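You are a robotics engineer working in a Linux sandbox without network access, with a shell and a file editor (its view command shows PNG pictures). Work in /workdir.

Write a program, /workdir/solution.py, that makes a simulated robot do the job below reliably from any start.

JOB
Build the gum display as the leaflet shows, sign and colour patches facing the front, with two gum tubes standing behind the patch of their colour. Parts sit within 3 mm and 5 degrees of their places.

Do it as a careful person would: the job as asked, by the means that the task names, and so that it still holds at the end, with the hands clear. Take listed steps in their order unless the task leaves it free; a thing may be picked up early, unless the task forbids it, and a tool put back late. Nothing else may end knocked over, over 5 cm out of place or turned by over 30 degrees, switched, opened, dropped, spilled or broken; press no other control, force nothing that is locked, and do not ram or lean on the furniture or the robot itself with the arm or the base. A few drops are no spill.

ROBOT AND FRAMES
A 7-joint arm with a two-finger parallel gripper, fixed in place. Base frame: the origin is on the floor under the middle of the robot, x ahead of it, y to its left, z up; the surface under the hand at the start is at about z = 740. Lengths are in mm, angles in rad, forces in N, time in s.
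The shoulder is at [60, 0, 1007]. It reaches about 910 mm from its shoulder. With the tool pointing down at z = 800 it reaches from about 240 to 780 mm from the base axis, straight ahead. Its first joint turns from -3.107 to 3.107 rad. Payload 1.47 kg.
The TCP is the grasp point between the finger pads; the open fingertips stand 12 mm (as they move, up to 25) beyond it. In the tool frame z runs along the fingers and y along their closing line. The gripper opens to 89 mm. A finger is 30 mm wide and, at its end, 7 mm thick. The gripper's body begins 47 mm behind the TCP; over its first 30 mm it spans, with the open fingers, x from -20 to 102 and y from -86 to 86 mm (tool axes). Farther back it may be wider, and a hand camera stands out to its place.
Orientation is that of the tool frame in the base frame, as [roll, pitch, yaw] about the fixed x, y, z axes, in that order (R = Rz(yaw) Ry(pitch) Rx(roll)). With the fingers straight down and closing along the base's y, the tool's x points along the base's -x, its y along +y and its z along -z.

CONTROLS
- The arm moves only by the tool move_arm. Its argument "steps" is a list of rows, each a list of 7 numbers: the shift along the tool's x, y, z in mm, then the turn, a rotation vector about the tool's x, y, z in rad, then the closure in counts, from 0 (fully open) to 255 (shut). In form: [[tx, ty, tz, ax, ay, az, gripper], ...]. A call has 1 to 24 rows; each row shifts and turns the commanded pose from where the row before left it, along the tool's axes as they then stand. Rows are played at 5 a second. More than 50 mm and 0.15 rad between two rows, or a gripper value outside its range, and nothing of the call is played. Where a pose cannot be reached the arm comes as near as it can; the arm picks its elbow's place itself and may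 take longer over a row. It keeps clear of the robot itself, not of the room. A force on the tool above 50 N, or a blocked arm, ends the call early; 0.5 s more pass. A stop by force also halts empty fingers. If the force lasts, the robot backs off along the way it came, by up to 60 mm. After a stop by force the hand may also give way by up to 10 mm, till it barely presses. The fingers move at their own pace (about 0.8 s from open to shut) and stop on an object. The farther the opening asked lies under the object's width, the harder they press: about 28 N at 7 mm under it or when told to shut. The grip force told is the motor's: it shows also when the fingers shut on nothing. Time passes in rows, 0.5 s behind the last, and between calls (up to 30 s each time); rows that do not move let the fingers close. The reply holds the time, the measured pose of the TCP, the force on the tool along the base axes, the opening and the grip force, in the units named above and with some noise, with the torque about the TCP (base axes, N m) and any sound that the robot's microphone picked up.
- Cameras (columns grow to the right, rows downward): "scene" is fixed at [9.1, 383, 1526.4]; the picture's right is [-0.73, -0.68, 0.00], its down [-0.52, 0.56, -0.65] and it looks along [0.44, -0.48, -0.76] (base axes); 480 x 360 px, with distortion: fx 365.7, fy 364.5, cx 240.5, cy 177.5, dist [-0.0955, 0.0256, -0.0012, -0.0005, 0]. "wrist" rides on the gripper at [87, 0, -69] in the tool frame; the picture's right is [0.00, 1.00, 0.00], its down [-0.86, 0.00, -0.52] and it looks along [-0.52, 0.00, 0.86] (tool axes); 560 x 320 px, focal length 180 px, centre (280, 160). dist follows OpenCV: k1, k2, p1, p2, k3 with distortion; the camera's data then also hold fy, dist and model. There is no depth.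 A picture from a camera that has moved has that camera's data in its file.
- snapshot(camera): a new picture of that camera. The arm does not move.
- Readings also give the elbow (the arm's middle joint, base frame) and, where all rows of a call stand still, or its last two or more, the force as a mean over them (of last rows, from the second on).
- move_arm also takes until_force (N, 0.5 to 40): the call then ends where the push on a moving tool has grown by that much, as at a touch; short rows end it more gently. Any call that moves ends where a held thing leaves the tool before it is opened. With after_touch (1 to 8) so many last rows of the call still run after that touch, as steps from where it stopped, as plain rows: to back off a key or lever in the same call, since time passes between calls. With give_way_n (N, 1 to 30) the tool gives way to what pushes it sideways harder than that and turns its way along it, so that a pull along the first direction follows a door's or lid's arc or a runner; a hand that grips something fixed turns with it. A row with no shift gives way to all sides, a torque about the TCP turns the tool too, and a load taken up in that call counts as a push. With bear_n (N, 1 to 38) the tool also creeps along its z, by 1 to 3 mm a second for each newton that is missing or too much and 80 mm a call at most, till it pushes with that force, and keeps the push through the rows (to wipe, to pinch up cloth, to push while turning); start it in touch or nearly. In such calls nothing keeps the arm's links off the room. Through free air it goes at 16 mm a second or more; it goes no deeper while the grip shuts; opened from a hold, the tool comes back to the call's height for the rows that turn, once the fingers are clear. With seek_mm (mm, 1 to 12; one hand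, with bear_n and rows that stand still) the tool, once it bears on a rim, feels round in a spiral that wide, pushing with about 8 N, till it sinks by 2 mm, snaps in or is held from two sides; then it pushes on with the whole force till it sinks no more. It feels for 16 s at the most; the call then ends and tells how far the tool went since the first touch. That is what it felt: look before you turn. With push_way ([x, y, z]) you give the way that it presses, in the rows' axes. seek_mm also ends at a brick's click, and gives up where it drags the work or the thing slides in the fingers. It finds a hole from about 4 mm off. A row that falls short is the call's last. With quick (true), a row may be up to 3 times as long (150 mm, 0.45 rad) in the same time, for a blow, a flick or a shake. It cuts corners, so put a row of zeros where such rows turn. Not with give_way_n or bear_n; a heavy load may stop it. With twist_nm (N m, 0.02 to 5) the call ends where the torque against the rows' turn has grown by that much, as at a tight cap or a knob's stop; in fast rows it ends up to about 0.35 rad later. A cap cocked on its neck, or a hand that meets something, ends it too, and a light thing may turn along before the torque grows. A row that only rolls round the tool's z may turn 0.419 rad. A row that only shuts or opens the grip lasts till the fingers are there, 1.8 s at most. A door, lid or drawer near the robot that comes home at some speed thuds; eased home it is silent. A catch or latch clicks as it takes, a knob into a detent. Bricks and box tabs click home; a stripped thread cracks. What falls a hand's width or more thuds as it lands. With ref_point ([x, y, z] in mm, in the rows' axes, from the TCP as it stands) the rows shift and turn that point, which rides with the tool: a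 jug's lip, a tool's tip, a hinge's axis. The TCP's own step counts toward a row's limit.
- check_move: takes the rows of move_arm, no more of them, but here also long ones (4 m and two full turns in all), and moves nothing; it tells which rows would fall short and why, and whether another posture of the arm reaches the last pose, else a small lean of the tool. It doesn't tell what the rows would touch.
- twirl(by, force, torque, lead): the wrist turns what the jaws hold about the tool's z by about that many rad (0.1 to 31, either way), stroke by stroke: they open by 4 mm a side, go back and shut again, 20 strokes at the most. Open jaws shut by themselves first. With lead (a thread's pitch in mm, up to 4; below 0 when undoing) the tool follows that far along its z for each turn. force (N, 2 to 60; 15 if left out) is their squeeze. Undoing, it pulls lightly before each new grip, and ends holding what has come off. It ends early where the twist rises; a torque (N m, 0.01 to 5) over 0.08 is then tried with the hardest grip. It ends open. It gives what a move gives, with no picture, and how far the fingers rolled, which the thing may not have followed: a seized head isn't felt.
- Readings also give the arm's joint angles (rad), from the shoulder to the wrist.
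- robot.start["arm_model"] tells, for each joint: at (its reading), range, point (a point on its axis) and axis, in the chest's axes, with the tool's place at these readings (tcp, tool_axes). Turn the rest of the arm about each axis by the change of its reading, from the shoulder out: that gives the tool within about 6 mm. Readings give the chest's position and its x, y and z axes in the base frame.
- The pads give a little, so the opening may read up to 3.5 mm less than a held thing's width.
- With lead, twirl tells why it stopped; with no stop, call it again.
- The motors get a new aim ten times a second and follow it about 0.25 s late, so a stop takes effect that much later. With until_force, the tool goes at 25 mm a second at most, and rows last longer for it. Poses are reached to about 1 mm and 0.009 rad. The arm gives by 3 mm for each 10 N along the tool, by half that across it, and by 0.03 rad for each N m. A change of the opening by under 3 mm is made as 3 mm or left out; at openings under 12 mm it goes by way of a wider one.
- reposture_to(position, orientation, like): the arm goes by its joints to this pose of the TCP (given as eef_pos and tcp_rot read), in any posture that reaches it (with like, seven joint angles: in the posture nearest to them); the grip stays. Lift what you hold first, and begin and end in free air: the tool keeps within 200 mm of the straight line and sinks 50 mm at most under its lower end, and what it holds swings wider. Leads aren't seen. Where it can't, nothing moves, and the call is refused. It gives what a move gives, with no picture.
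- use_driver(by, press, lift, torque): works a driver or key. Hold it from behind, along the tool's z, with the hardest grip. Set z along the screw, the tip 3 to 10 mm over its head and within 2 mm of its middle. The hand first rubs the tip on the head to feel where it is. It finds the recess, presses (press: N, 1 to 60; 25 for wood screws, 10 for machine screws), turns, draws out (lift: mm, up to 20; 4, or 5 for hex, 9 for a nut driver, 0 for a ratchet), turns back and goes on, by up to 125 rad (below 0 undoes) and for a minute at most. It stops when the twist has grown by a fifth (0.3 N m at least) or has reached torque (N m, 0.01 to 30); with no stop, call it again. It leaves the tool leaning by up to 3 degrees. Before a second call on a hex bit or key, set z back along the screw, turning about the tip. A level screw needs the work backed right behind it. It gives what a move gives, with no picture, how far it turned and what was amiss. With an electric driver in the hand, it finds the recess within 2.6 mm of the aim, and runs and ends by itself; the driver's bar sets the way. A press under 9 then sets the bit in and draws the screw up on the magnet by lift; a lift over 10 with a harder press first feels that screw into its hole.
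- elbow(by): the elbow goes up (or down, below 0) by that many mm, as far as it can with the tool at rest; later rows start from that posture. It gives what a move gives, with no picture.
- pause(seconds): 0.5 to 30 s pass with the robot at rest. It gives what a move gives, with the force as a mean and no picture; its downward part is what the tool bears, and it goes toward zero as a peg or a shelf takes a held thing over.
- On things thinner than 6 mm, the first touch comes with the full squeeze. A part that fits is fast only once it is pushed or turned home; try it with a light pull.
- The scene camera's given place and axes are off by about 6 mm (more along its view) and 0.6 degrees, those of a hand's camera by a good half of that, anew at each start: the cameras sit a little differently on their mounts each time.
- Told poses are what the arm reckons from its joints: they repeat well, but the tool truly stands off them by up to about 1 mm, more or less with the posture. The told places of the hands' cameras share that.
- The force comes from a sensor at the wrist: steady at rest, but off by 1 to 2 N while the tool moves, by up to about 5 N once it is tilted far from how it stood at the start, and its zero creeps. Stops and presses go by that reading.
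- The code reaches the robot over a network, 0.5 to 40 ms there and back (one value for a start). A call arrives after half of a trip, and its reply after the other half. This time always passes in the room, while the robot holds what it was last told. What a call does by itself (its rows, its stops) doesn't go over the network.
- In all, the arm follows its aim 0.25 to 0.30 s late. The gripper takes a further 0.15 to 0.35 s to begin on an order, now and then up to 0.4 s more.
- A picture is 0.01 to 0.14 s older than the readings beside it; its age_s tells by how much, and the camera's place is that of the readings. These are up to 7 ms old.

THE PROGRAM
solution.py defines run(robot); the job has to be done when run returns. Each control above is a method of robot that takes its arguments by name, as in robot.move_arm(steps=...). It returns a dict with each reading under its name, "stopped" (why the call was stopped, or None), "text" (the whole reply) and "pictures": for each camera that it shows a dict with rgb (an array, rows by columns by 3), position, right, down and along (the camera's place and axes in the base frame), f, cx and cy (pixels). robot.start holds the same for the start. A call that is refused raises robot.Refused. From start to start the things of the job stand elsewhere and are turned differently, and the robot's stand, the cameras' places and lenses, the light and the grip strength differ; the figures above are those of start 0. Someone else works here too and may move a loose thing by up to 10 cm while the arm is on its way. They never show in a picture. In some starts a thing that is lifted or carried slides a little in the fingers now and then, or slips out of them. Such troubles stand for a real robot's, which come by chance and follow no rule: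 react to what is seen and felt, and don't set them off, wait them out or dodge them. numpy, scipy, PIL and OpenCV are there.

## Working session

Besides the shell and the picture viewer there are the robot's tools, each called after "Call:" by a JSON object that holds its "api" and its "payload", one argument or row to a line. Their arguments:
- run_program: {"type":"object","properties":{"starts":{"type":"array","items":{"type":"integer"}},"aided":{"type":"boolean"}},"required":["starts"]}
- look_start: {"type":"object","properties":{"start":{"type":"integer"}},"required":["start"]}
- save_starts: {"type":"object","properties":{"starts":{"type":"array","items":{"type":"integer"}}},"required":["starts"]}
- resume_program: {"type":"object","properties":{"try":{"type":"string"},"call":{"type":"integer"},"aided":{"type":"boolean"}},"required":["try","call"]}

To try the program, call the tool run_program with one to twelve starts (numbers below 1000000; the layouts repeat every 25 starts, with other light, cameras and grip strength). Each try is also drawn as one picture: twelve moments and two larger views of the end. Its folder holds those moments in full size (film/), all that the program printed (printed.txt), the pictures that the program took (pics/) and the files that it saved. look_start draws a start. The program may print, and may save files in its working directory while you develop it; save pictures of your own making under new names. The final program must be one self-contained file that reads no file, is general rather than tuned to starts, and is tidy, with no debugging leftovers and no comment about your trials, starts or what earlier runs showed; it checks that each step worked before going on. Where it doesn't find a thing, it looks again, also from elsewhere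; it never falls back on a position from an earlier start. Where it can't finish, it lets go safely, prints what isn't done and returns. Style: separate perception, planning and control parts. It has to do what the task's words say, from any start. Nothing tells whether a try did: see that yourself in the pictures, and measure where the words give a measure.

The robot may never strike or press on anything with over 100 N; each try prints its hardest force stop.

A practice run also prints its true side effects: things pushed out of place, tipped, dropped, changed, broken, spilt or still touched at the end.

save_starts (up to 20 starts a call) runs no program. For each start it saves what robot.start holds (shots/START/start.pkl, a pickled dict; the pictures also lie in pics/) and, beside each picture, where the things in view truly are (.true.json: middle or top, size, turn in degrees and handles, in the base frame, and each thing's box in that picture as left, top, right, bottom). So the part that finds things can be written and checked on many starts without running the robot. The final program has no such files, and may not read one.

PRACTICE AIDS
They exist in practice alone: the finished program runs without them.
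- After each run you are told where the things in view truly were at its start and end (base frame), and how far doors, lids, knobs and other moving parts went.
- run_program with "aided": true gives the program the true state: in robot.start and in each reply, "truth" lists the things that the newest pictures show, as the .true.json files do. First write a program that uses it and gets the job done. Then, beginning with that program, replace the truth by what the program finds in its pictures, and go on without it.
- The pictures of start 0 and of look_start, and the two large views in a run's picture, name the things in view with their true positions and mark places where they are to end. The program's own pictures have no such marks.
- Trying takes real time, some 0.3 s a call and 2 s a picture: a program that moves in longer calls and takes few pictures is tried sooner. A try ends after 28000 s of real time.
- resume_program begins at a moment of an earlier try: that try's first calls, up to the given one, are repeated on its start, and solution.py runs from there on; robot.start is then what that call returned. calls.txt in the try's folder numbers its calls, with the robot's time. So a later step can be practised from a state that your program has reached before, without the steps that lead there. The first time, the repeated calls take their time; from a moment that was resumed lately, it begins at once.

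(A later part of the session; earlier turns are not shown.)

```bash
cd /workdir && cat src/a_model.py src/b_edges.py
```

```text
"""Builds the gum display of the leaflet and stocks it with gum tubes.

The file has five parts: geometry and the shapes of the kit, perception, planning, control,
and the job itself. Lengths are in mm, angles in rad; a pose is a 4 x 4 matrix.
"""
from contextlib import suppress
from dataclasses import dataclass, replace
from functools import cached_property, lru_cache
from itertools import islice, product

import cv2
import numpy as np
from scipy.ndimage import gaussian_filter, gaussian_filter1d, map_coordinates
from scipy.optimize import least_squares, linear_sum_assignment
from scipy.spatial import ConvexHull, cKDTree
from scipy.spatial.transform import Rotation

cv2.setNumThreads(1)


class Trouble(Exception):
    """The job cannot go on."""


class Setback(Trouble):
    """A step did not work out, but can be begun again."""


class Dropped(Setback):
    """The fingers have lost what they held."""


# ======================================================================================
# Geometry
# ======================================================================================

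X, Y, Z = np.eye(3)
HALF_TURN = np.diag([-1.0, -1.0, 1.0, 1.0])


def turn(vector):
    return Rotation.from_rotvec(np.asarray(vector, float)).as_matrix()


def pose(position=(0, 0, 0), rotation=None):
    matrix = np.eye(4)
    matrix[:3, 3] = position
    if rotation is not None:
        matrix[:3, :3] = rotation
    return matrix


def upright(position, yaw):
    return pose(position, turn(Z * yaw))


def inverse(frame):
    return pose(-frame[:3, :3].T @ frame[:3, 3], frame[:3, :3].T)


def carry(frame, points):
    return np.asarray(points, float) @ frame[:3, :3].T + frame[:3, 3]


def shifted(frame, shift):
    return pose(frame[:3, 3] + shift, frame[:3, :3])


def nudged(frame, twist):
    """The frame after a shift and a turn along its own axes."""
    return frame @ pose(twist[:3], turn(twist[3:]))


def offset(frame, other):
    """The twist that takes frame to other, along the axes of frame."""
    step = inverse(frame) @ other
    return np.r_[step[:3, 3], Rotation.from_matrix(step[:3, :3]).as_rotvec()]


def separation(frame, other):
    """How far apart two poses are, with 0.01 rad counted as 1 mm."""
    return np.linalg.norm(offset(frame, other) * np.repeat([1, 100], 3))


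def heading(frame):
    return np.arctan2(frame[1, 0], frame[0, 0])


def levelling(frame):
    """The least turn, as a vector, that makes one of the frame's axes vertical."""
    axis = frame[:3, np.abs(frame[2, :3]).argmax()]
    axis = axis * np.sign(axis[2])
    return unit(np.cross(axis, Z)) * np.arccos(min(axis[2], 1))


def wrapped(angle):
    return (angle + np.pi) % (2 * np.pi) - np.pi


def unit(vectors):
    return vectors / np.maximum(np.linalg.norm(vectors, axis=-1, keepdims=True), 1e-9)


def circle(radius, count, centre=(0, 0)):
    angles = 2 * np.pi * np.arange(count) / count
    return np.c_[np.cos(angles), np.sin(angles)] * radius + centre


def rectangle(x0, x1, y0, y1):
    return np.array([(x0, y0), (x1, y0), (x1, y1), (x0, y1)], float)


def extruded(outline, axis, level):
    """A flat outline as points in space, at the given level along the axis."""
    return np.insert(np.asarray(outline, float), axis, level, axis=1)


def prism(outline, axis, low, high):
    return np.vstack([extruded(outline, axis, low), extruded(outline, axis, high)])


class Solid:
    """A convex body, held as its corners and its bounding planes."""

    def __init__(self, corners):
        self.corners = np.asarray(corners, float)
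        planes = np.unique(np.round(ConvexHull(self.corners).equations, 5), axis=0)
        self.normals, self.levels = planes[:, :3], -planes[:, 3]

    def distance(self, points):
        """A lower bound of each point's distance from the solid; negative inside it."""
        return (points @ self.normals.T - self.levels).max(axis=1)

    def span(self, points, direction):
        """How far along the direction the line through each point enters and leaves the solid."""
        rate = self.normals @ direction
        rate = np.where(np.abs(rate) < 1e-6, 1e-6, rate)
        crossing = (self.levels - points @ self.normals.T) / rate
        return crossing[:, rate < 0].max(axis=1), crossing[:, rate > 0].min(axis=1)

    def blocks(self, eye, points, grow):
        """Which sight lines from the eye to the points cross the solid, grown by a margin."""
        gap = self.levels + grow - self.normals @ eye
        rate = (points - eye) @ self.normals.T
        crossing = gap / np.where(np.abs(rate) < 1e-9, 1e-9, rate)
        enter = np.where(rate < 0, crossing, 0).max(axis=1)
        leave = np.where(rate >= 0, crossing, 1).min(axis=1)
        return np.maximum(enter, 0) < np.minimum(leave, 1)


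class Shape:
    """A rigid thing: convex solids that fill it, and the edges that a camera may see."""

    SPACING = 1.25

    def __init__(self, colour=None, period=2 * np.pi):
        self.colour = colour
        self.period = period  # the turn about z after which its outline is the same; 0 if round
        self.solids = []
        self.edges = []

    def add_edge(self, start, end, face, other_face, kind="sharp"):
        """kind: 'sharp' has corners at its ends, 'arc' has none, 'round' shows only in profile."""
        self.edges.append((start, end, face, other_face, kind))

    def add_prism_edges(self, outline, axis, low, high, curved=False):
        """The edges of an anticlockwise outline that is drawn out along an axis."""
        along = np.eye(3)[axis]
        sides = np.roll(outline, -1, axis=0) - outline
        normals = extruded(unit(np.c_[sides[:, 1], -sides[:, 0]]), axis, 0)
        lower, upper = extruded(outline, axis, low), extruded(outline, axis, high)
        for i, normal in enumerate(normals):
            j = (i + 1) % len(outline)
            blunt = normal @ normals[j] > 0.35 and max(abs(normal[2]), abs(normals[j][2])) > 0.9
            self.add_edge(lower[i], lower[j], -along, normal, "arc" if curved else "sharp")
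            self.add_edge(upper[i], upper[j], along, normal, "arc" if curved else "sharp")
            self.add_edge(lower[j], upper[j], normal, normals[j], "round" if curved or blunt else "sharp")

    def add_opening(self, outline, height, curved=False):
        """The rim of a hole in a top face."""
        rim = extruded(outline, 2, height)
        for start, end in zip(rim, np.roll(rim, -1, axis=0)):
            self.add_edge(start, end, Z, Z, "arc" if curved else "sharp")

    @cached_property
    def hull(self):
        return Solid(np.vstack([solid.corners for solid in self.solids]))

    @cached_property
    def bounds(self):
        return self.hull.corners.min(axis=0), self.hull.corners.max(axis=0)

    @property
    def middle(self):
        return np.mean(self.bounds, axis=0)

    @property
    def size(self):
        return self.bounds[1] - self.bounds[0]

    def turned(self, vector):
        """The pose that turns the shape about its middle."""
        return pose(self.middle, turn(vector)) @ pose(-self.middle)

    @cached_property
    def box(self):
        low, high = self.bounds
        return Solid(prism(rectangle(low[0], high[0], low[1], high[1]), 2, low[2], high[2]))

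    @cached_property
    def samples(self):
        """Points along all edges, as a table of arrays."""
        rows = []
        for number, (start, end, face, other_face, kind) in enumerate(self.edges):
            length = np.linalg.norm(end - start)
            count = int(length / 2 / self.SPACING)
            if kind == "arc":
                number = -1 - round(start[2])
            for rank in range(-count, count + 1):
                along = rank * self.SPACING
                rows.append(((start + end) / 2 + along * (end - start) / length,
                             (end - start) / length, face, other_face, number, rank,
                             99.0 if kind == "arc" else length / 2 - abs(along), kind == "round"))
        names = "point tangent face other_face edge rank margin round".split()
        return {name: np.array(column) for name, column in zip(names, zip(*rows))}

    @cached_property
    def crown(self):
        """Points round the top faces, the angles of their normals, and a point on top, mid-way."""
        table = self.samples
        faces = np.stack([table["face"], table["other_face"]])
        rows = np.flatnonzero((faces[..., 2].max(axis=0) > 0.9) & (np.abs(table["tangent"][:, 2]) < 0.4))
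        rows = rows[table["point"][rows, 2] > self.top(table["point"][rows]) - 1]
        rows = rows[np.linspace(0, len(rows) - 1, min(len(rows), 80)).astype(int)]
        normals = np.arctan2(table["tangent"][rows, 0], -table["tangent"][rows, 1])
        spot = np.array([[4.5, 0, 0]] if self.bounds[1][0] > 5 else [[0, 9, 0]], float)
        return table["point"][rows], normals, spot[0] + Z * self.top(spot)

    def top(self, points):
        """The height of the hull's top over each of the points."""
        up = self.hull.normals[:, 2] > 0.5
        normals, levels = self.hull.normals[up], self.hull.levels[up]
        return ((levels - points[:, :2] @ normals[:, :2].T) / normals[:, 2]).min(axis=1)

    @cached_property
    def skin(self):
        """Points on the edges and across the faces of the solids, for clearance tests."""
        clouds = []
        for solid in self.solids:
            pairs = np.array(np.triu_indices(len(solid.corners), 1)).T
            for start, end in solid.corners[pairs]:
                clouds.append(np.linspace(start, end, int(np.linalg.norm(end - start) / 3) + 2))
        cloud = np.vstack(clouds)
        depth = np.min([solid.distance(cloud) for solid in self.solids], axis=0)
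        cloud = cloud[depth > -0.5]
        return cloud[np.unique(np.round(cloud / 2.5), axis=0, return_index=True)[1]]


@dataclass(eq=False)
class Body:
    """A shape at a pose. The lowest `sunk` mm of it are hidden in a rack."""
    name: str
    shape: Shape
    pose: np.ndarray
    sunk: float = -1.0

    @property
    def position(self):
        return self.pose[:3, 3]

    @property
    def kind(self):
        return self.name.split()[-1]

    @property
    def centre(self):
        return carry(self.pose, self.shape.middle)

    @property
    def corners(self):
        return carry(self.pose, self.shape.hull.corners)

    @property
    def stands(self):
        return bool(self.pose[2, 2] > 0.9992)

    def at(self, new_pose):
        return replace(self, pose=new_pose)


# ======================================================================================
# The kit, as the leaflet shows it
#
# The display's frame lies on top of the base, midway between its two slots: x points to
# the back, y to the left, z up. A part's frame lies in the middle of its underside and is
# parallel to the display's frame once the part is in place.
# ======================================================================================

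THICKNESS = 5.0
NOTCH = 5.6
CHAMFER = 1.5
BASE_HEIGHT = 22.0
BASE_FRONT, BASE_BACK, BASE_HALF_WIDTH = -72.0, 93.0, 113.7
SLOT_Y, SLOT_DEPTH = 95.0, 14.0
WALL_PITCH, LANE_PITCH = 48.0, 47.5
STEP_HEIGHT, DIVIDER_LEVEL = 28.0, 30.0
POST_X, POST_Y, POST_HEIGHT, SOCKET_DEPTH, FORK_DEPTH = 76.0, 75.0, 135.0, 14.0, 30.0
TUBE_RADIUS, TUBE_HEIGHT = 17.5, 76.0
RACK_FLOOR, RACK_DEPTH = 4.0, 12.0
LEVELS = np.array([0, RACK_FLOOR, RACK_FLOOR + RACK_DEPTH, BASE_HEIGHT, BASE_HEIGHT + STEP_HEIGHT])  # over the mat
LANES = LANE_PITCH * np.array([1.5, 0.5, -0.5, -1.5])
PATCH_HEIGHT = 23.0
FLAVOURS = ("teal", "orange", "purple", "white")


def notched_line(half_length, first, last, notches, width):
    """The upper or lower border of a plate; notches are pairs of place and inner level."""
    def level(place):
        return np.interp(place, (-half_length, half_length), (first, last))

    line = [(-half_length, first)]
    for place, inner in notches:
        left, right = place - width / 2, place + width / 2
        bevel = CHAMFER * np.sign(inner - level(place))
        line += [(left - CHAMFER, level(left - CHAMFER)), (left, level(left) + bevel), (left, inner),
                 (right, inner), (right, level(right) + bevel), (right + CHAMFER, level(right + CHAMFER))]
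    return np.array(line + [(half_length, last)], float)


def plate(colour, axis, length, heights, above=(), below=(), thickness=THICKNESS, notch=NOTCH):
    """An upright plate whose faces look along the axis, with notches from above and below."""
    top = notched_line(length / 2, *heights, above, notch)
    bottom = notched_line(length / 2, 0, 0, below, notch)
    shape = Shape(colour, np.pi if heights[0] == heights[1] else 2 * np.pi)
    shape.add_prism_edges(np.vstack([bottom, top[::-1]]), axis, -thickness / 2, thickness / 2)
    cuts = np.unique(np.r_[top[:, 0], bottom[:, 0]])
    for left, right in zip(cuts, cuts[1:]):
        strip = [(place, np.interp(place + inward, *line.T)) for line in (top, bottom)
                 for place, inward in ((left, 1e-4), (right, -1e-4))]
        shape.solids.append(Solid(prism(strip, axis, -thickness / 2, thickness / 2)))
    return shape


def wall(height):
    return plate("yellow", 0, 216, (height, height),
                 above=[(lane * LANE_PITCH, (height + 30) / 2) for lane in (-1, 0, 1)],
                 below=[(side * SLOT_Y, height / 2) for side in (-1, 1)])


def base_plate():
    shape = Shape("white")
    outline = rectangle(BASE_FRONT, BASE_BACK, -BASE_HALF_WIDTH, BASE_HALF_WIDTH)
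    shape.solids.append(Solid(prism(outline, 2, -BASE_HEIGHT, 0)))
    shape.add_opening(outline, 0)
    for side in (-1, 1):
        slot, socket = side * SLOT_Y, side * POST_Y
        shape.add_opening(rectangle(-62.3, 62.3, slot - NOTCH / 2, slot + NOTCH / 2), 0)
        shape.add_opening(rectangle(POST_X - 6.3, POST_X + 6.3, socket - 8.3, socket + 8.3), 0)
    return shape


def step_block():
    shape = Shape("black", np.pi)
    outline = rectangle(-19, 19, -88, 88)
    shape.solids.append(Solid(prism(outline, 2, 0, STEP_HEIGHT)))
    shape.add_prism_edges(outline, 2, 0, STEP_HEIGHT)
    for side in (-1, 1):
        shape.add_opening(circle(4.3, 12, (0, side * LANE_PITCH)), STEP_HEIGHT, curved=True)
    return shape


def gum_tube(colour):
    shape = Shape(colour, 0)
    shape.solids.append(Solid(prism(circle(TUBE_RADIUS - 0.2, 12), 2, 0, TUBE_HEIGHT)))
    shape.add_prism_edges(circle(TUBE_RADIUS, 40), 2, 0, TUBE_HEIGHT, curved=True)
    return shape


BASE = base_plate()
BASE_TURNED = BASE.turned(np.pi * Z)  # the other pose in which the base has the same outline
SHAPES = {
    "side panel": plate("red", 1, 124, (60, 98), above=[(-WALL_PITCH, 35), (0, 44), (WALL_PITCH, 49)]),
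    "step block": step_block(),
    "tall wall": wall(74),
    "medium wall": wall(64),
    "low wall": wall(46),
    "lane divider": plate("blue", 1, 120, (24, 48), below=[(-WALL_PITCH, 8), (0, 17), (WALL_PITCH, 22)]),
    "sign post": plate("red", 1, 12, (POST_HEIGHT, POST_HEIGHT), above=[(0, POST_HEIGHT - FORK_DEPTH)],
< truncated lines 389-442 >
..., half_width in pieces]
    if wedged:
        pieces[:3] = [np.vstack(pieces[:3])]
    shape.solids += [Solid(corners * (1, side, 1)) for corners in pieces for side in (-1, 1)]
    housing = np.vstack([extruded(rectangle(-26, 26, -51, 51), 2, -66), extruded(circle(44, 8), 2, -150)])
    wrist = prism(circle(48, 8), 2, -260, -150)
    electronics = prism(rectangle(-58, -30, -19, 19), 2, -130, -77)
    camera = prism([(30, -130), (110, -90), (103, -60), (75, -66), (30, -110)], 1, -20, 20)
    shape.solids += [Solid(corners) for corners in (housing, wrist, electronics, camera)]
    return shape


def hand(tool, opening, wedged=True):
    return Body("hand", hand_shape(int(round(opening)), wedged), tool)


# ======================================================================================
# Perception: pictures, and fitting known shapes to their edges
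# ======================================================================================

HUES = {  # middle and half width of the hue in degrees, least saturation
    "red": (2, 17, 0.42), "orange": (38, 17, 0.62), "yellow": (48, 15, 0.5),
    "teal": (162, 30, 0.35), "blue": (221, 24, 0.3), "purple": (298, 28, 0.3),
}


def ramp(value, zero, one):
    return np.clip((value - zero) / (one - zero), 0, 1)


def likeness(rgb, colour, grey):
    """How much each pixel looks like the colour, from 0 to 1; grey is the mat's colour."""
    balanced = np.float32(rgb * (grey.mean() / grey))
    hue, saturation, value = cv2.split(cv2.cvtColor(balanced, cv2.COLOR_RGB2HSV))
    if colour in HUES:
        middle, width, least = HUES[colour]
        apart = np.abs((hue - middle + 180) % 360 - 180)
        return ramp(apart, width, 0.6 * width) * ramp(saturation, 0.65 * least, least)
    brightness = np.log(np.maximum(value, 1) / grey.mean())
    if colour == "black":
        return ramp(brightness, -0.2, -1.0) * ramp(saturation, 0.6, 0.4)
    return ramp(brightness, -0.2, 0.35) * ramp(saturation, 0.35, 0.22)


def pixels(image, places):
    """The image's values at places between its pixels."""
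    places = np.float32(places)
    grid = places.reshape(len(places), -1, 2)
    values = cv2.remap(image, grid[..., 0], grid[..., 1], cv2.INTER_LINEAR, borderMode=cv2.BORDER_REPLICATE)
    return values.reshape(places.shape[:-1] + image.shape[2:])


def told_place(picture):
    axes = np.array([picture["right"], picture["down"], picture["along"]], float).T
    return pose(picture["position"], Rotation.from_matrix(axes).as_matrix())


class View:
    """A picture with its camera's pose (x right, y down, z along) and the hand that shows in it."""

    LIP = 44  # rows of the hand camera's picture that its housing may cover

    def __init__(self, picture, place, hand_body=None, grey=None):
        self.rgb = np.float32(picture["rgb"])
        self.focal = np.array([picture["f"], picture.get("fy", picture["f"])])
        self.centre = np.array([picture["cx"], picture["cy"]]) - 0.5
        self.lens = picture.get("dist")
        self.place = place
        self.hand = hand_body
        self.grey = np.median(self.rgb.reshape(-1, 3), axis=0) if grey is None else grey
        self.maps = {}

    @property
    def eye(self):
        return self.place[:3, 3]

    @cached_property
    def tones(self):
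        """The picture on a scale on which dark and bright edges have a like contrast."""
        return 16 * np.sqrt(self.rgb + 8)

    def likeness(self, colour):
        if colour not in self.maps:
            self.maps[colour] = likeness(cv2.GaussianBlur(self.rgb, (0, 0), 0.6), colour, self.grey)
        return self.maps[colour]

    def project(self, points):
        """The pixels of points, and whether they lie in the picture."""
        local = carry(inverse(self.place), points)
        flat = local[..., :2] / np.maximum(local[..., 2:], 1.0)
        spread = (flat ** 2).sum(axis=-1, keepdims=True)
        inside = local[..., 2] > 10
        if self.lens is not None:
            k1, k2, p1, p2, k3 = self.lens
            inside &= spread[..., 0] < 1.2 * ((self.centre / self.focal) ** 2).sum() + 0.2
            flat = (flat * (1 + spread * (k1 + spread * (k2 + spread * k3)) + 2 * flat @ [[p2], [p1]])
                    + spread * [p2, p1])
        places = flat * self.focal + self.centre
        size = np.array(self.rgb.shape[1::-1]) - (0, self.LIP if self.hand else 0)
        return places, inside & ((places > 2) & (places < size - 3)).all(axis=-1)

    def pull(self, points, normals):
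        """How many pixels each point moves along its normal for a mm along x, y and z."""
        local = carry(inverse(self.place), points)
        flat = normals * self.focal / local[:, 2:]
        return np.c_[flat, -(flat * local[:, :2]).sum(axis=1) / local[:, 2]] @ self.place[:3, :3].T

    def hides(self, body, points, grow):
        """Which of the points the body covers."""
        back = inverse(body.pose)
        eye, local = carry(back, self.eye), carry(back, points)
        near = np.flatnonzero(body.shape.box.blocks(eye, local, grow))
        hidden = np.zeros(len(points), bool)
        for solid in body.shape.solids:
            if len(near) and solid.distance(eye[None])[0] > 3 + grow or grow < 0:
                hidden[near] |= solid.blocks(eye, local[near], grow)
        return hidden

    def covered(self, bodies, margin):
        """1 where the picture shows one of the bodies or lies within that many pixels of one."""
        mask = np.zeros(self.rgb.shape[:2], np.float32)
        for body in bodies:
            for solid in body.shape.solids:
                corners = carry(body.pose, solid.corners)
                if ((corners - self.eye) @ self.place[:3, 2]).min() > 10:
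                    outline = np.int32(np.clip(self.project(corners)[0], -3000, 3000))
                    cv2.fillConvexPoly(mask, cv2.convexHull(outline), 1)
        return cv2.dilate(mask, np.ones((2 * margin + 1,) * 2, np.uint8))

    @cached_property
    def open_pixels(self):
        """1 where the picture shows something else than the hand."""
        return 1 - self.covered([self.hand] * bool(self.hand), 6)


class Traces:
    """Points on the edges of a body that a view should show, with the picture across each."""

    STEP = 0.25

    def __init__(self, view, body, scenery, reach, spacing=3.5):
        self.view = view
        table = body.shape.samples
        sight = carry(inverse(body.pose), view.eye) - table["point"]
        shown = [(table[face] * sight).sum(axis=1) > 0 for face in ("face", "other_face")]
        profile = shown[0] != shown[1]
        rows = np.flatnonzero((profile | shown[0] & ~table["round"]) & (table["point"][:, 2] > body.sunk))
        points = carry(body.pose, table["point"][rows])
        places, inside = view.project(points)
        inside[inside] = ~view.hides(body, points[inside], -0.05)
        for other in scenery + [view.hand] * bool(view.hand):
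            inside[inside] = ~view.hides(other, points[inside], 1.2)
        rows, points, places = rows[inside], points[inside], places[inside]

        axes = body.pose[:3, :3]
        run = (view.project(points + 0.1 * table["tangent"][rows] @ axes.T)[0] - places) * 10
        scale = np.linalg.norm(run, axis=1)
        normals = unit(np.c_[-run[:, 1], run[:, 0]])
        outward = (table["face"][rows] + table["other_face"][rows]) @ axes.T
        normals[(view.pull(points, normals) * outward).sum(axis=1) < 0] *= -1
        stride = np.maximum(np.round(spacing / (Shape.SPACING * scale + 1e-3)), 1)
        keep = (table["rank"][rows] % stride == 0) & (table["margin"][rows] * scale > 1.6)
        self.crowded = self._crowded(places, normals, table["edge"][rows])[keep]
        self.points, self.places, self.normals = points[keep], places[keep], normals[keep]
        self.profile = profile[rows][keep]
        self.trust = self._trust(self.normals, table["edge"][rows][keep])
        self.steps = np.arange(-reach - 2, reach + 2.01, self.STEP)
        self.strength = self._strength(body.shape.colour) if len(self) else np.zeros((0, len(self.steps)))

    def __len__(self):
        return len(self.points)

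    @staticmethod
    def _crowded(places, normals, edges):
        """Points with another edge so close beside them that the two blur into one."""
        crowded = np.zeros(len(places), bool)
        first, second = cKDTree(places).query_pairs(3.5, output_type="ndarray").T
        apart = np.abs(((places[first] - places[second]) * normals[first]).sum(axis=1))
        parallel = np.abs((normals[first] * normals[second]).sum(axis=1)) > 0.9
        close = (edges[first] != edges[second]) & parallel & (apart > 0.45) & (apart < 2.2)
        crowded[first[close]] = crowded[second[close]] = True
        return crowded

    @staticmethod
    def _trust(normals, edges):
        """A weight for each point: the points of one straight stretch share their errors."""
        stretch = 16 * edges + np.rint(np.arctan2(normals[:, 1], normals[:, 0]) * 4 / np.pi) % 8
        _, member, size = np.unique(stretch, return_inverse=True, return_counts=True)
        return 1 / (1 + size[member] / 6)

    def _strength(self, colour):
        """The contrast at each step along the normals, where the body's colour lies inside."""
        line = self.places[:, None] + self.steps[:, None] * self.normals[:, None]
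        beside = np.c_[-self.normals[:, 1], self.normals[:, 0]][:, None]
        tones = np.mean([pixels(self.view.tones, line + k * beside) for k in (-1, 0, 1)], axis=0)
        slope = gaussian_filter1d(tones, 0.6 / self.STEP, axis=1, order=1) / self.STEP
        strength = np.linalg.norm(slope, axis=2)
        if colour in HUES:
            inner = pixels(self.view.likeness(colour), line - 1.5 * self.normals[:, None])
            strength *= gaussian_filter1d(ramp(inner, 0.0, 0.3), 1.5 / self.STEP, axis=1) > 0.25
        return strength

    def peaks(self, reach, about=0.0):
        """For each point the step to the best edge within reach of about, and whether there is one."""
        middle = self.strength[:, 1:-1]
        summit = (middle >= self.strength[:, :-2]) & (middle > self.strength[:, 2:]) & (middle > 4.5)
        summit &= (self.strength[:, :-2] > 0) & (self.strength[:, 2:] > 0)
        steps = self.steps[1:-1] - np.reshape(about, (-1, 1))
        merit = np.where(summit & (np.abs(steps) <= reach), middle * np.exp(-(steps / reach) ** 2), 0)
        best, row = merit.argmax(axis=1) + 1, np.arange(len(self))
        left, top, right = (self.strength[row, best + k] for k in (-1, 0, 1))
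        fine = (left - right) / (2 * np.minimum(left - 2 * top + right, -1e-6))
        return self.steps[best] + self.STEP * np.clip(fine, -1, 1), merit.max(axis=1, initial=0) > 0

    def slopes(self, frame):
        """How far each point moves across its edge for a twist of the frame that carries it."""
        pull = self.view.pull(self.points, self.normals)
        return np.c_[pull @ frame[:3, :3], np.cross(self.points - frame[:3, 3], pull) @ frame[:3, :3]]


def robust_step(slopes, misses, trust, drift, spread, scale):
    """The least-squares step for edge misses with outliers, and for a prior on each unknown."""
    step = np.zeros(len(spread))
    for width in scale * np.array([4, 2, 1.5, 1, 1, 1]):
        weights = trust / (1 + ((misses - slopes @ step) / width) ** 2) ** 2 / 0.35 ** 2
        normal = slopes.T @ (slopes * weights[:, None]) + np.diag(1 / spread ** 2)
        step = np.linalg.solve(normal, slopes.T @ (weights * misses) - drift / spread ** 2)
    return step, np.linalg.inv(normal)


@dataclass
class Fit:
    pose: np.ndarray
    support: float      # the share of edge points found, with weight on those that run crosswise
    count: int          # how many edge points were found
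    expected: int       # how many should have shown
    doubt: np.ndarray   # the covariance of the pose, as a twist along its own axes


def moved(bodies, frame, new_frame):
    change = new_frame @ inverse(frame)
    return [body.at(change @ body.pose) for body in bodies]


def trace_all(views, bodies, scenery, reach, spacing=3.5):
    traces = [Traces(view, body, [other for other in bodies if other is not body] + scenery, reach, spacing)
              for view in views for body in bodies]
    return [trace for trace in traces if len(trace)]


def search(views, bodies, scenery, frame, ranges, reach):
    """The frame at which the bodies' edges gather most contrast, out of a grid of twists.

    ranges maps an axis of the twist to the values to try on it."""
    traces = trace_all(views, bodies, scenery, reach, spacing=6)
    if not traces:
        return frame
    grid = np.stack(np.meshgrid(*ranges.values(), indexing="ij"), axis=-1).reshape(-1, len(ranges))
    score = np.zeros(len(grid))
    for trace in traces:
        strength = gaussian_filter1d(trace.strength / (trace.strength + 10), 0.6 / Traces.STEP, axis=1)
        strength[:, [0, -1]] = np.median(strength)
        places = (trace.slopes(frame)[:, list(ranges)] @ grid.T - trace.steps[0]) / Traces.STEP
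        columns = np.clip(np.rint(places).astype(int), 0, len(trace.steps) - 1)
        score += np.take_along_axis(strength, columns, axis=1).sum(axis=0)
    twist = np.zeros(6)
    twist[list(ranges)] = grid[score.argmax()]
    return nudged(frame, twist)


def fit(views, bodies, scenery, frame, spread, start=None, reaches=(2.5, 1.5, 1.2)):
    """Moves bodies that are fixed to a frame till their edges lie on those in the views.

    spread tells how far the frame is expected to lie from where it is given. Blur makes
    outlines look a little wider or narrower than they are; that swell is a seventh unknown."""
    spread, current = np.asarray(spread, float), frame if start is None else start
    for reach in reaches:
        traces = trace_all(views, moved(bodies, frame, current), scenery, reach)
        if not traces:
            return Fit(current, 0.0, 0, 0, np.diag(spread ** 2))
        misses, found = (np.concatenate(column) for column in zip(*(t.peaks(reach) for t in traces)))
        slopes = np.vstack([np.c_[trace.slopes(current), trace.profile] for trace in traces])
        trust = np.concatenate([trace.trust for trace in traces])
        clear = ~np.concatenate([trace.crowded for trace in traces])
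        use = found & clear
        step, doubt = robust_step(slopes[use], misses[use], trust[use], np.r_[offset(frame, current), 0],
                                  np.r_[spread, 0.4], reach / 2.5)
        current = nudged(current, step[:6])
        good = use & (np.abs(misses - slopes @ step) < 0.85)
        says = (unit(slopes[:, :3]) ** 2)[:, :2]
        says = np.c_[says > 2 * says[:, ::-1], np.ones(len(says))]
        shares = (good @ says + 1) / (clear @ says + 2)
        count, expected, support = int(good.sum()), int(clear.sum()), float(shares[2] + shares.min()) / 2
        SHARES[:] = shares  #DEV
    return Fit(current, support, count, expected, doubt[:6, :6])
```

```bash
cd /workdir && sed -n 385,455p src/a_model.py
```

```text
    "medium wall": wall(64),
    "low wall": wall(46),
    "lane divider": plate("blue", 1, 120, (24, 48), below=[(-WALL_PITCH, 8), (0, 17), (WALL_PITCH, 22)]),
    "sign post": plate("red", 1, 12, (POST_HEIGHT, POST_HEIGHT), above=[(0, POST_HEIGHT - FORK_DEPTH)],
                       thickness=16, notch=3.6),
    "header sign": plate("white", 0, 210, (72, 72), thickness=3),
    **{f"{colour} gum tube": gum_tube(colour) for colour in FLAVOURS},
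}


def footing(name):
    """How high a waiting part stands over the mat, and how much of it its rack hides."""
    if name.endswith(("tube", "block")):
        return 0.0, 1.0
    return RACK_FLOOR, 18.0 if name == "sign post" else RACK_DEPTH + 1


def rack_under(part):
    """The piece of rack round the foot of a waiting part."""
    (left, near, _), (right, far, _) = part.shape.bounds
    shape = Shape()
    shape.solids.append(Solid(prism(rectangle(left - 17, right + 17, near - 17, far + 17), 2, -RACK_FLOOR, RACK_DEPTH)))
    return Body(f"rack of a {part.kind}", shape, part.pose)


# ======================================================================================
# The hand, in the tool's frame
# ======================================================================================

FULL_OPENING = 88.8
LINK = 55.0
PAD = np.array([(x, 0, -z) for x in range(-15, 16) for z in range(36)])  # from the middle of the fingertips


def link_angle(opening):
    return np.arcsin((opening / 2 - 8.95) / LINK)


def fingertip(opening):
    """How far the fingertips stand beyond the TCP: they swing on parallel links."""
    return LINK * np.cos(link_angle(opening)) - 30.0


@lru_cache(maxsize=None)
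def hand_shape(opening, wedged):
    """The hand as it shows or, for keeping clear of things, with each stepped finger filled out to a wedge."""
    shape = Shape()
    tip, inner, swing = fingertip(opening), opening / 2, link_angle(opening)
    pivot = np.array([35.0, -91.0])
    joint = pivot + LINK * np.array([np.sin(swing), np.cos(swing)])
    elbow = pivot + 49.8 * np.array([np.sin(swing + 0.383), np.cos(swing + 0.383)])
    pieces = [(rectangle(inner, inner + 7, tip - 8, tip), 15),
              (rectangle(inner, inner + 11.5, tip - 40, tip - 8), 16),
              ([(inner, tip - 40), (inner + 19, tip - 40), (inner + 33, tip - 56),
                (inner + 33, tip - 68), (inner, tip - 68)], 17),
              ([(inner, tip - 68), (inner + 22, tip - 68), (30, -76), (10, -76)], 18),
              (np.vstack([circle(7.5, 6, corner) for corner in (pivot, elbow, joint)]), 8)]
    pieces = [prism(outline, 0, -half_width, half_width) for outline, half_width in pieces]
    if wedged:
        pieces[:3] = [np.vstack(pieces[:3])]
    shape.solids += [Solid(corners * (1, side, 1)) for corners in pieces for side in (-1, 1)]
    housing = np.vstack([extruded(rectangle(-26, 26, -51, 51), 2, -66), extruded(circle(44, 8), 2, -150)])
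    wrist = prism(circle(48, 8), 2, -260, -150)
    electronics = prism(rectangle(-58, -30, -19, 19), 2, -130, -77)
    camera = prism([(30, -130), (110, -90), (103, -60), (75, -66), (30, -110)], 1, -20, 20)
    shape.solids += [Solid(corners) for corners in (housing, wrist, electronics, camera)]
    return shape


def hand(tool, opening, wedged=True):
    return Body("hand", hand_shape(int(round(opening)), wedged), tool)
```

```bash
cd /workdir && cat src/c_find.py
```

```text
# ======================================================================================
# Perception: finding things
# ======================================================================================

class Chart:
    """Views laid flat onto level slices of a square region, to spot the tops of upright things."""

    def __init__(self, views, centre, radius, cell=2.0):
        self.views, self.cell, self.ballots = views, cell, {}
        ticks = np.arange(-radius, radius + cell, cell)
        self.ground = np.stack(np.meshgrid(ticks, ticks, indexing="ij"), axis=-1) + centre[:2]

    def slice(self, colour, height):
        """Per cell: the likeness to the colour, and the direction of edges beside that colour.

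        The direction is a complex number with twice the angle of the edge's normal."""
        points = np.dstack([self.ground, np.full(self.ground.shape[:2], height)])
        seen, like, edges = 0, 0, 0
        for view in self.views:
            places, inside = view.project(points)
            steepness = unit(view.eye - points)[..., 2]
            weight = inside * pixels(view.open_pixels, places) * ramp(steepness, 0.4, 0.7)
            tones = pixels(view.tones, places)
            slope = cv2.Sobel(tones, -1, 0, 1, scale=1 / 8) + 1j * cv2.Sobel(tones, -1, 1, 0, scale=1 / 8)
            near = pixels(view.likeness(colour), places)
            edge = (slope ** 2).sum(axis=2) / ((np.abs(slope) ** 2).sum(axis=2) + 7 ** 2)
            seen, like = seen + weight, like + weight * near
            edges = edges + weight * edge * cv2.dilate(near, np.ones((5, 5), np.uint8))
        seen = np.maximum(seen, min(1.5, 0.7 * len(self.views)))
        return like / seen, np.complex64(gaussian_filter(edges / seen, 0.6))

    def votes(self, shape, floor):
        """The places of the shape's top, its yaws, and how well each pair fits the edges."""
        points, normals, probe = shape.crown
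        levels, layer = np.unique(np.round((points[:, 2] - probe[2]) / 6) * 6 + probe[2], return_inverse=True)
        likes, edges = zip(*(self.slice(shape.colour, floor + level) for level in levels))
        cells = np.argwhere(likes[np.abs(levels - probe[2]).argmin()] > 0.25)
        border = int(np.linalg.norm(points - probe, axis=1).max() / self.cell) + 2
        edges = np.pad(np.array(edges), ((0, 0), (border, border), (border, border)))
        yaws = np.arange(0, shape.period, min(2 / border, 0.1)) if shape.period else np.zeros(1)
        origins = np.ravel_multi_index((0, *(cells + border).T), edges.shape)[:, None]
        scores = []
        for yaw in yaws:
            steps = np.rint((points - probe) @ turn(Z * yaw).T / self.cell).astype(int)
            strides = (layer * edges.shape[1] + steps[:, 0]) * edges.shape[2] + steps[:, 1]
            directions = np.complex64(np.exp(-2j * (normals + yaw)) / len(points))
            scores.append((edges.ravel()[origins + strides] @ directions).real)
        return extruded(self.ground[tuple(cells.T)], 2, floor + probe[2]), yaws, np.array(scores)

    def candidates(self, shape, floor, count, taken=()):
        """The likeliest poses of a shape that stands at the floor's height, away from known bodies."""
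        if (shape, floor) not in self.ballots:
            self.ballots[shape, floor] = self.votes(shape, floor)
        places, yaws, scores = self.ballots[shape, floor]
        scores, poses = scores.copy(), []
        for body in taken:
            scores[:, body.shape.box.distance(carry(inverse(body.pose), places)) < 8] = 0
        while len(poses) < count and scores.max(initial=0) > 0.06:
            row, column = np.unravel_index(scores.argmax(), scores.shape)
            poses.append(upright(places[column], yaws[row]) @ pose(-shape.crown[2]))
            alike = np.abs(wrapped(yaws - yaws[row])) < 1.6
            scores[np.ix_(alike, np.linalg.norm(places - places[column], axis=1) < 14)] = 0
        return poses

    def find(self, name, mat, known):
        """The best fit of an upright part of that name that isn't known yet, or None."""
        shape, (lift, sunk) = SHAPES[name], footing(name)
        best, body = 0.42, None
        for guess in self.candidates(shape, mat + lift, 3, known):
            views = sorted(self.views, key=lambda view: np.linalg.norm(view.eye - guess[:3, 3]))[:6]
            trial = Body(name, shape, guess, sunk)
            result = locate(views, trial, known, 4)
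            note("   ", name, result.pose[:3, 3], np.degrees(heading(result.pose)), result.support, result.count)  #DEV
            trial = trial.at(result.pose)
            if result.support > best and result.count > 25 and not any(overlap(trial, other) for other in known):
                best, body = result.support, trial
        return body


def overlap(body, other):
    """Whether two bodies claim the same room."""
    inner = carry(body.pose, 0.2 * body.shape.middle + 0.8 * body.shape.skin[::5])
    return (other.shape.hull.distance(carry(inverse(other.pose), inner)) < 3).mean() > 0.1


def locate(views, body, scenery, slack, rise=0.2):
    """Fits an upright body whose place is known to within the slack, and its height to within the rise."""
    span = np.abs(body.shape.bounds[1][:2]).max()
    steps = np.linspace(-slack, slack, 2 * int(slack / 1.2) + 1)
    ranges = {0: steps, 1: steps}
    if body.shape.period:
        ranges[5] = np.linspace(-1, 1, 11) * min(slack / span, 0.15)
    scale = max(view.focal[0] / np.linalg.norm(view.eye - body.position) for view in views)
    start = search(views, [body], scenery, body.pose, ranges, np.ceil(2 * slack * scale) + 2)
    spread = (slack, slack, rise, 0.002, 0.002, slack / span if body.shape.period else 1e-4)
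    return fit(views, [body], scenery, body.pose, spread, start)


class Haze:
    """The room round a point, with how well the views agree on colours that no known thing explains."""

    CELL, RADIUS, HEIGHT = 3.0, 210.0, 180.0

    def __init__(self, views, colours, known, floor_point):
        self.corner = floor_point - (self.RADIUS, self.RADIUS, 3 * self.CELL)
        counts = np.int32(np.array([2 * self.RADIUS, 2 * self.RADIUS, self.HEIGHT]) / self.CELL)
        points = np.moveaxis(np.indices(counts), 0, -1) * self.CELL + self.corner
        parts, sums = [body for body in known if body.shape is not BASE], 0
        for view in views:
            like = ramp(np.max([view.likeness(colour) for colour in colours], axis=0), 0, 0.4 if "black" in colours else 1)
            alike, cover = view.covered([body for body in parts if body.shape.colour in colours], 2), view.covered(parts, 1)
            if BASE.colour in colours:
                alike = np.maximum(alike, view.covered([body for body in known if body.shape is BASE], 2) - cover)
            say = view.open_pixels * (1 - alike) * np.maximum(1 - cover, like)
            places, inside = view.project(points)
            sums = sums + inside[..., None] * pixels(np.dstack([say * like, say]), places)
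        self.density = np.pad(((sums[..., 0] / np.maximum(sums[..., 1], 2)) ** 3)[1:-1, 1:-1, 3:-1],
                              ((1, 1), (1, 1), (3, 1)))
        ground = np.full(counts[:2], floor_point[2])
        for body in known:
            top = body.corners[:, 2].max()
            local = carry(inverse(body.pose), extruded(points[:, :, 0, :2].reshape(-1, 2), 2, body.centre[2]))
            under = body.shape.box.distance(local).reshape(ground.shape) < 25
            ground[under] = np.maximum(ground[under], top)
        self.headroom = points[..., 2] - ground[..., None]

    def scores(self, probes, places, rotations):
        """For each pose, how much denser the haze is at the probes' first half than at their second."""
        cells = (probes @ rotations.as_matrix().transpose(0, 2, 1) + places[:, None] - self.corner) / self.CELL
        values = map_coordinates(self.density, np.moveaxis(cells, -1, 0), order=1)
        afloat = map_coordinates(self.headroom, (places - self.corner).T / self.CELL, order=0, mode="nearest") > 42
        return values @ np.repeat([2, -2], len(probes) // 2) / len(probes) - afloat

    def candidates(self, shape, count, chains=300):
        """The likeliest poses of the shape, by many random climbs from where the haze is dense."""
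        random, cells = np.random.default_rng(0), np.argwhere((self.density > 0.35) & (self.headroom < 42))
        if not len(cells):
            return []
        table = shape.samples
        rows = random.choice(len(table["point"]), 90)
        points, outward = table["point"][rows] - shape.middle, unit(table["face"] + table["other_face"])[rows]
        probes = np.vstack([points - 3 * outward, points + 8 * outward])
        flips = Rotation.from_rotvec(np.pi * np.vstack([np.zeros((12, 3)), np.eye(3), np.eye(3)[shape.size.argmax()] / 2]))
        places = random.choice(cells, 40 * chains) * self.CELL + self.corner
        rotations = Rotation.from_quat(random.normal(size=(len(places), 4)))
        scores = self.scores(probes, places, rotations)
        best = np.argsort(-scores)[:chains]
        places, rotations, scores = places[best], rotations[best], scores[best]
        for stride in np.geomspace(9, 0.7, 260):
            steps = random.normal(0, stride, (chains, 6)) * (random.random((chains, 6)) < 0.5)
            moves = places + rotations.apply(steps[:, :3])
            turns = rotations * flips[random.integers(len(flips), size=chains)] * Rotation.from_rotvec(steps[:, 3:] / 30)
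            trials = self.scores(probes, moves, turns)
            better = trials > scores
            places[better], scores[better] = moves[better], trials[better]
            rotations = Rotation.from_quat(np.where(better[:, None], turns.as_quat(), rotations.as_quat()))
        poses = []
        for index in np.argsort(-scores):
            guess = pose(places[index], rotations[index].as_matrix()) @ pose(-shape.middle)
            if len(poses) < count and scores[index] > 0.1 and not any(same_pose(shape, guess, other) for other in poses):
                poses.append(guess)
                note("    guess", places[index], guess[:3, 2], scores[index])  #DEV
        return poses


def same_pose(shape, frame, other):
    """Whether the shape looks much the same at both poses."""
    alike = np.diag(frame[:3, :3].T @ other[:3, :3])
    near = np.linalg.norm(carry(frame, shape.middle) - carry(other, shape.middle)) < 12
    return near and alike[2] > 0.95 and (not shape.period or (abs(alike[0]) if shape.period < 4 else alike[0]) > 0.95)


def settle(views, body, known):
    """The fit of a body that may lie in any way near its given pose."""
    spread = (5, 5, 5, 0.12, 0.12, 0.12 if body.shape.period else 1e-4)
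    return fit(views, [body], known, body.pose @ pose(body.shape.middle), spread, reaches=(5, 3, 2, 1.5, 1.2))


def find_fallen(views, former, known, floor_point):
    """The part in whatever pose it has come to rest, or None; in doubt, the pose most like its former one."""
    shape, best, part, count = former.shape, 0.0, None, 0
    colours = [shape.colour] + ["teal"] * (former.kind == "sign")
    chart, alike = Chart(views, floor_point, Haze.RADIUS), [body for body in known if body.shape is shape]
    guesses = [former.pose] + Haze(views, colours, known, floor_point).candidates(shape, 10)
    for level in LEVELS[1:]:
        guesses += chart.candidates(shape, floor_point[2] + level - 2, 1, alike)
    for guess in guesses:
        if guess[2, 2] < -0.5 and former.kind in ("tube", "block", "sign"):  # their outlines have no up and down
            guess = guess @ shape.turned(np.pi * X)
        result = settle(views, Body(former.name, shape, guess), known)
        trial = Body(former.name, shape, result.pose @ pose(-shape.middle))
        merit = result.support * result.count * (1 + 0.04 * trial.pose[:3, 2] @ former.pose[:3, 2])
        note("    fallen", trial.centre, trial.pose[:3, 2], result.support, result.count, result.expected)  #DEV
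        if result.support > 0.5 and result.count > 40 and merit > best and not any(overlap(trial, other) for other in alike):
            best, part, count = merit, trial, result.count
    if part and not shape.period and part.pose[2, 2] < 0.8:
        part.pose = lying_tube(views, part, known)
    if part and (tilt := np.linalg.norm(levelling(part.pose))) < 0.3:
        flat, result = levelled(views, part, known, floor_point[2] + LEVELS)
        note("    tilt", np.degrees(tilt), count, result.count)  #DEV
        if tilt < 0.03 or result.count > 0.93 * count:
            return flat
    return part


def levelled(views, part, known, levels):
    """The part as resting on a face, on one of the levels if it is near one, and the fit of that."""
    frame = pose(part.centre)
    part = moved([part], frame, pose(part.centre, turn(levelling(part.pose))))[0]
    rise = min(levels - part.corners[:, 2].min(), key=abs)
    note("    rise", rise)  #DEV
    part = part.at(shifted(part.pose, Z * rise * (abs(rise) < 2.5)))
    result = fit(views, [part], known, frame, (2, 2, 0.1, 1e-5, 1e-5, 0.02))
    return moved([part], frame, result.pose)[0], result


def lying_tube(views, tube, known):
    """The tube's pose with its y axis level, and its foot at the end that is printed dark."""
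    axis = tube.pose[:3, 2]
    level = unit(np.cross(Z, axis))
    frame = pose(tube.position, np.c_[np.cross(level, axis), level, axis])
    arc = TUBE_RADIUS * np.array([(-np.cos(angle), np.sin(angle)) for angle in np.linspace(-0.9, 0.9, 13)])
    foot, cap = (carry(frame, prism(arc, 2, low, low + 3)) for low in (3, TUBE_HEIGHT - 6))
    contrast = 0.0
    for view in views:
        ends = [pixels(view.tones, view.project(end)[0]).mean(axis=1) for end in (foot, cap)]
        hidden = np.any([view.hides(body, end, 1.0) for body in known + [view.hand] for end in (foot, cap)], axis=0)
        contrast += (ends[1] - ends[0]) @ ~hidden
    note("    tube ends", contrast)  #DEV
    return frame if contrast > 0 else frame @ tube.shape.turned(np.pi * X)


def calibrate(sightings, mount, display):
    """The hand camera's pose on the tool and the display's pose that best explain the sightings.

    A sighting is a pose of the tool with the fit of the base in a picture taken from there."""
    arm_doubt = np.diag(np.repeat([0.3, 0.001], 3) ** 2)
    whiteners = [np.linalg.inv(np.linalg.cholesky(2 * seen.doubt + arm_doubt)) for _, seen in sightings]

    def misses(unknowns):
        new_mount, new_display = nudged(mount, unknowns[:6]), nudged(display, unknowns[6:])
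        rows = [unknowns[:6] / np.repeat([3.5, 0.007], 3), new_display[2, :2] / 0.001]
        for (tool, seen), whitener in zip(sightings, whiteners):
            rows.append(whitener @ offset(seen.pose, tool @ mount @ inverse(tool @ new_mount) @ new_display))
        return np.concatenate(rows)

    best = least_squares(misses, np.zeros(12), loss="soft_l1", f_scale=2, x_scale=np.tile(np.repeat([1, 0.005], 3), 2))
    note("calibration", best.x[:6] * [1, 1, 1, 1e3, 1e3, 1e3], "rms", np.sqrt(np.mean(misses(best.x) ** 2)))  #DEV
    return nudged(mount, best.x[:6]), nudged(display, best.x[6:])


def mat_colour(views, display):
    """The colour of the mat round the base, by which the other colours are judged."""
    ring = carry(display, [(x, y, -BASE_HEIGHT) for x in (BASE_FRONT - 20, BASE_BACK + 20) for y in range(-100, 101, 5)])
    return np.median(np.vstack([pixels(view.rgb, places)[inside]
                                for view in views for places, inside in [view.project(ring)]]), axis=0)


def face_colours(view, body, scenery, points, colours):
    """How much the given points of a body look like each of the colours, or None if they don't show."""
    points = carry(body.pose, points)
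    places, shown = view.project(points)
    for other in scenery + [body, view.hand]:
        shown &= ~view.hides(other, points, -0.2 if other is body else 1.0)
    if shown.mean() < 0.3:
        return None
    return np.array([pixels(view.likeness(colour), places[shown]).mean() for colour in colours])


def read_patches(view, wall, scenery):
    """The colours of the low wall's patches from left to right, if its front shows them all."""
    scores = []
    for lane in LANES:
        patch = [(-THICKNESS / 2, lane + y, PATCH_HEIGHT + z) for y in np.linspace(-13, 13, 9) for z in (-5, -2, 2, 5)]
        scores.append(face_colours(view, wall, scenery, patch, FLAVOURS))
    if any(score is None for score in scores):
        return None
    note("patches", np.array(scores))  #DEV
    rows, columns = linear_sum_assignment(np.array(scores), maximize=True)
    if np.sort(np.array(scores)[rows, columns])[1] < 0.15:
        return None
    return [FLAVOURS[column] for column in columns]


def read_print(view, sign, scenery):
    """Whether the sign's print is "upright" or "inverted" by where its zigzag border is; None on its back."""
    middle, top = (face_colours(view, sign, scenery, [(-1.5, y, z) for y in range(-95, 96, 3) for z in band], ["teal"])
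                   for band in ((22, 30, 42, 50), (62, 64, 66)))
    note("sign green", middle, top)  #DEV
    if middle is None or top is None or middle[0] < 0.2:
        return None
    return "upright" if top[0] > 0.6 * middle[0] else "inverted"


def slide_between(before, after, held):
    """How far a held body has slid down in the fingers from one view to the other, by the look of its top."""
    shape, across = held.shape, unit(held.pose[1, :3] * (1, 1, 0))
    if shape.period:
        across = across.round()
    along = np.cross(Z, across)
    ticks = np.arange(-1, 1, 0.005) * ((shape.hull.corners @ along).max() + 6)
    sides = np.linspace(-1, 1, 11) * min((shape.hull.corners @ across).max() + 1.5, 6)
    grid = ticks[:, None, None] * along + sides[:, None] * across
    grid[..., 2] = shape.top(grid.reshape(-1, 3)).reshape(grid.shape[:2])
    slides = np.arange(0, 30, 0.25)
    places, shown = before.project(carry(before.hand.pose @ held.pose, grid) - slides[:, None, None, None] * Z)
    shown = (shown & shown[0]).all(axis=2)

    def features(view, spots):
        tones = pixels(view.tones, spots)[..., 3:8, :].mean(axis=-2)
        step = ticks[1] - ticks[0]
        slope = np.linalg.norm(gaussian_filter1d(tones, 0.6 / step, axis=1, order=1), axis=-1) / step
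        slope = slope / (slope + 8)
        return shown * (slope - gaussian_filter1d(slope, 4 / step, axis=1)), pixels(view.likeness(shape.colour), spots)

    (old, old_colour), (new, new_colour) = features(before, places[:1]), features(after, places)
    match = (old * new).sum(axis=1) / np.sqrt((old ** 2).sum(axis=1) * (new ** 2).sum(axis=1) + 1e-6)
    change = (shown * ((new_colour - old_colour) ** 2).mean(axis=2)).sum(axis=1) / (shown.sum(axis=1) + 1)
    merit = match - 5 * change * (shape.colour in HUES) - 0.003 * slides
    note("   slide", slides[merit.argmax()], match[merit.argmax()], merit.max() - merit[0])  #DEV
    return slides[merit.argmax()]
```

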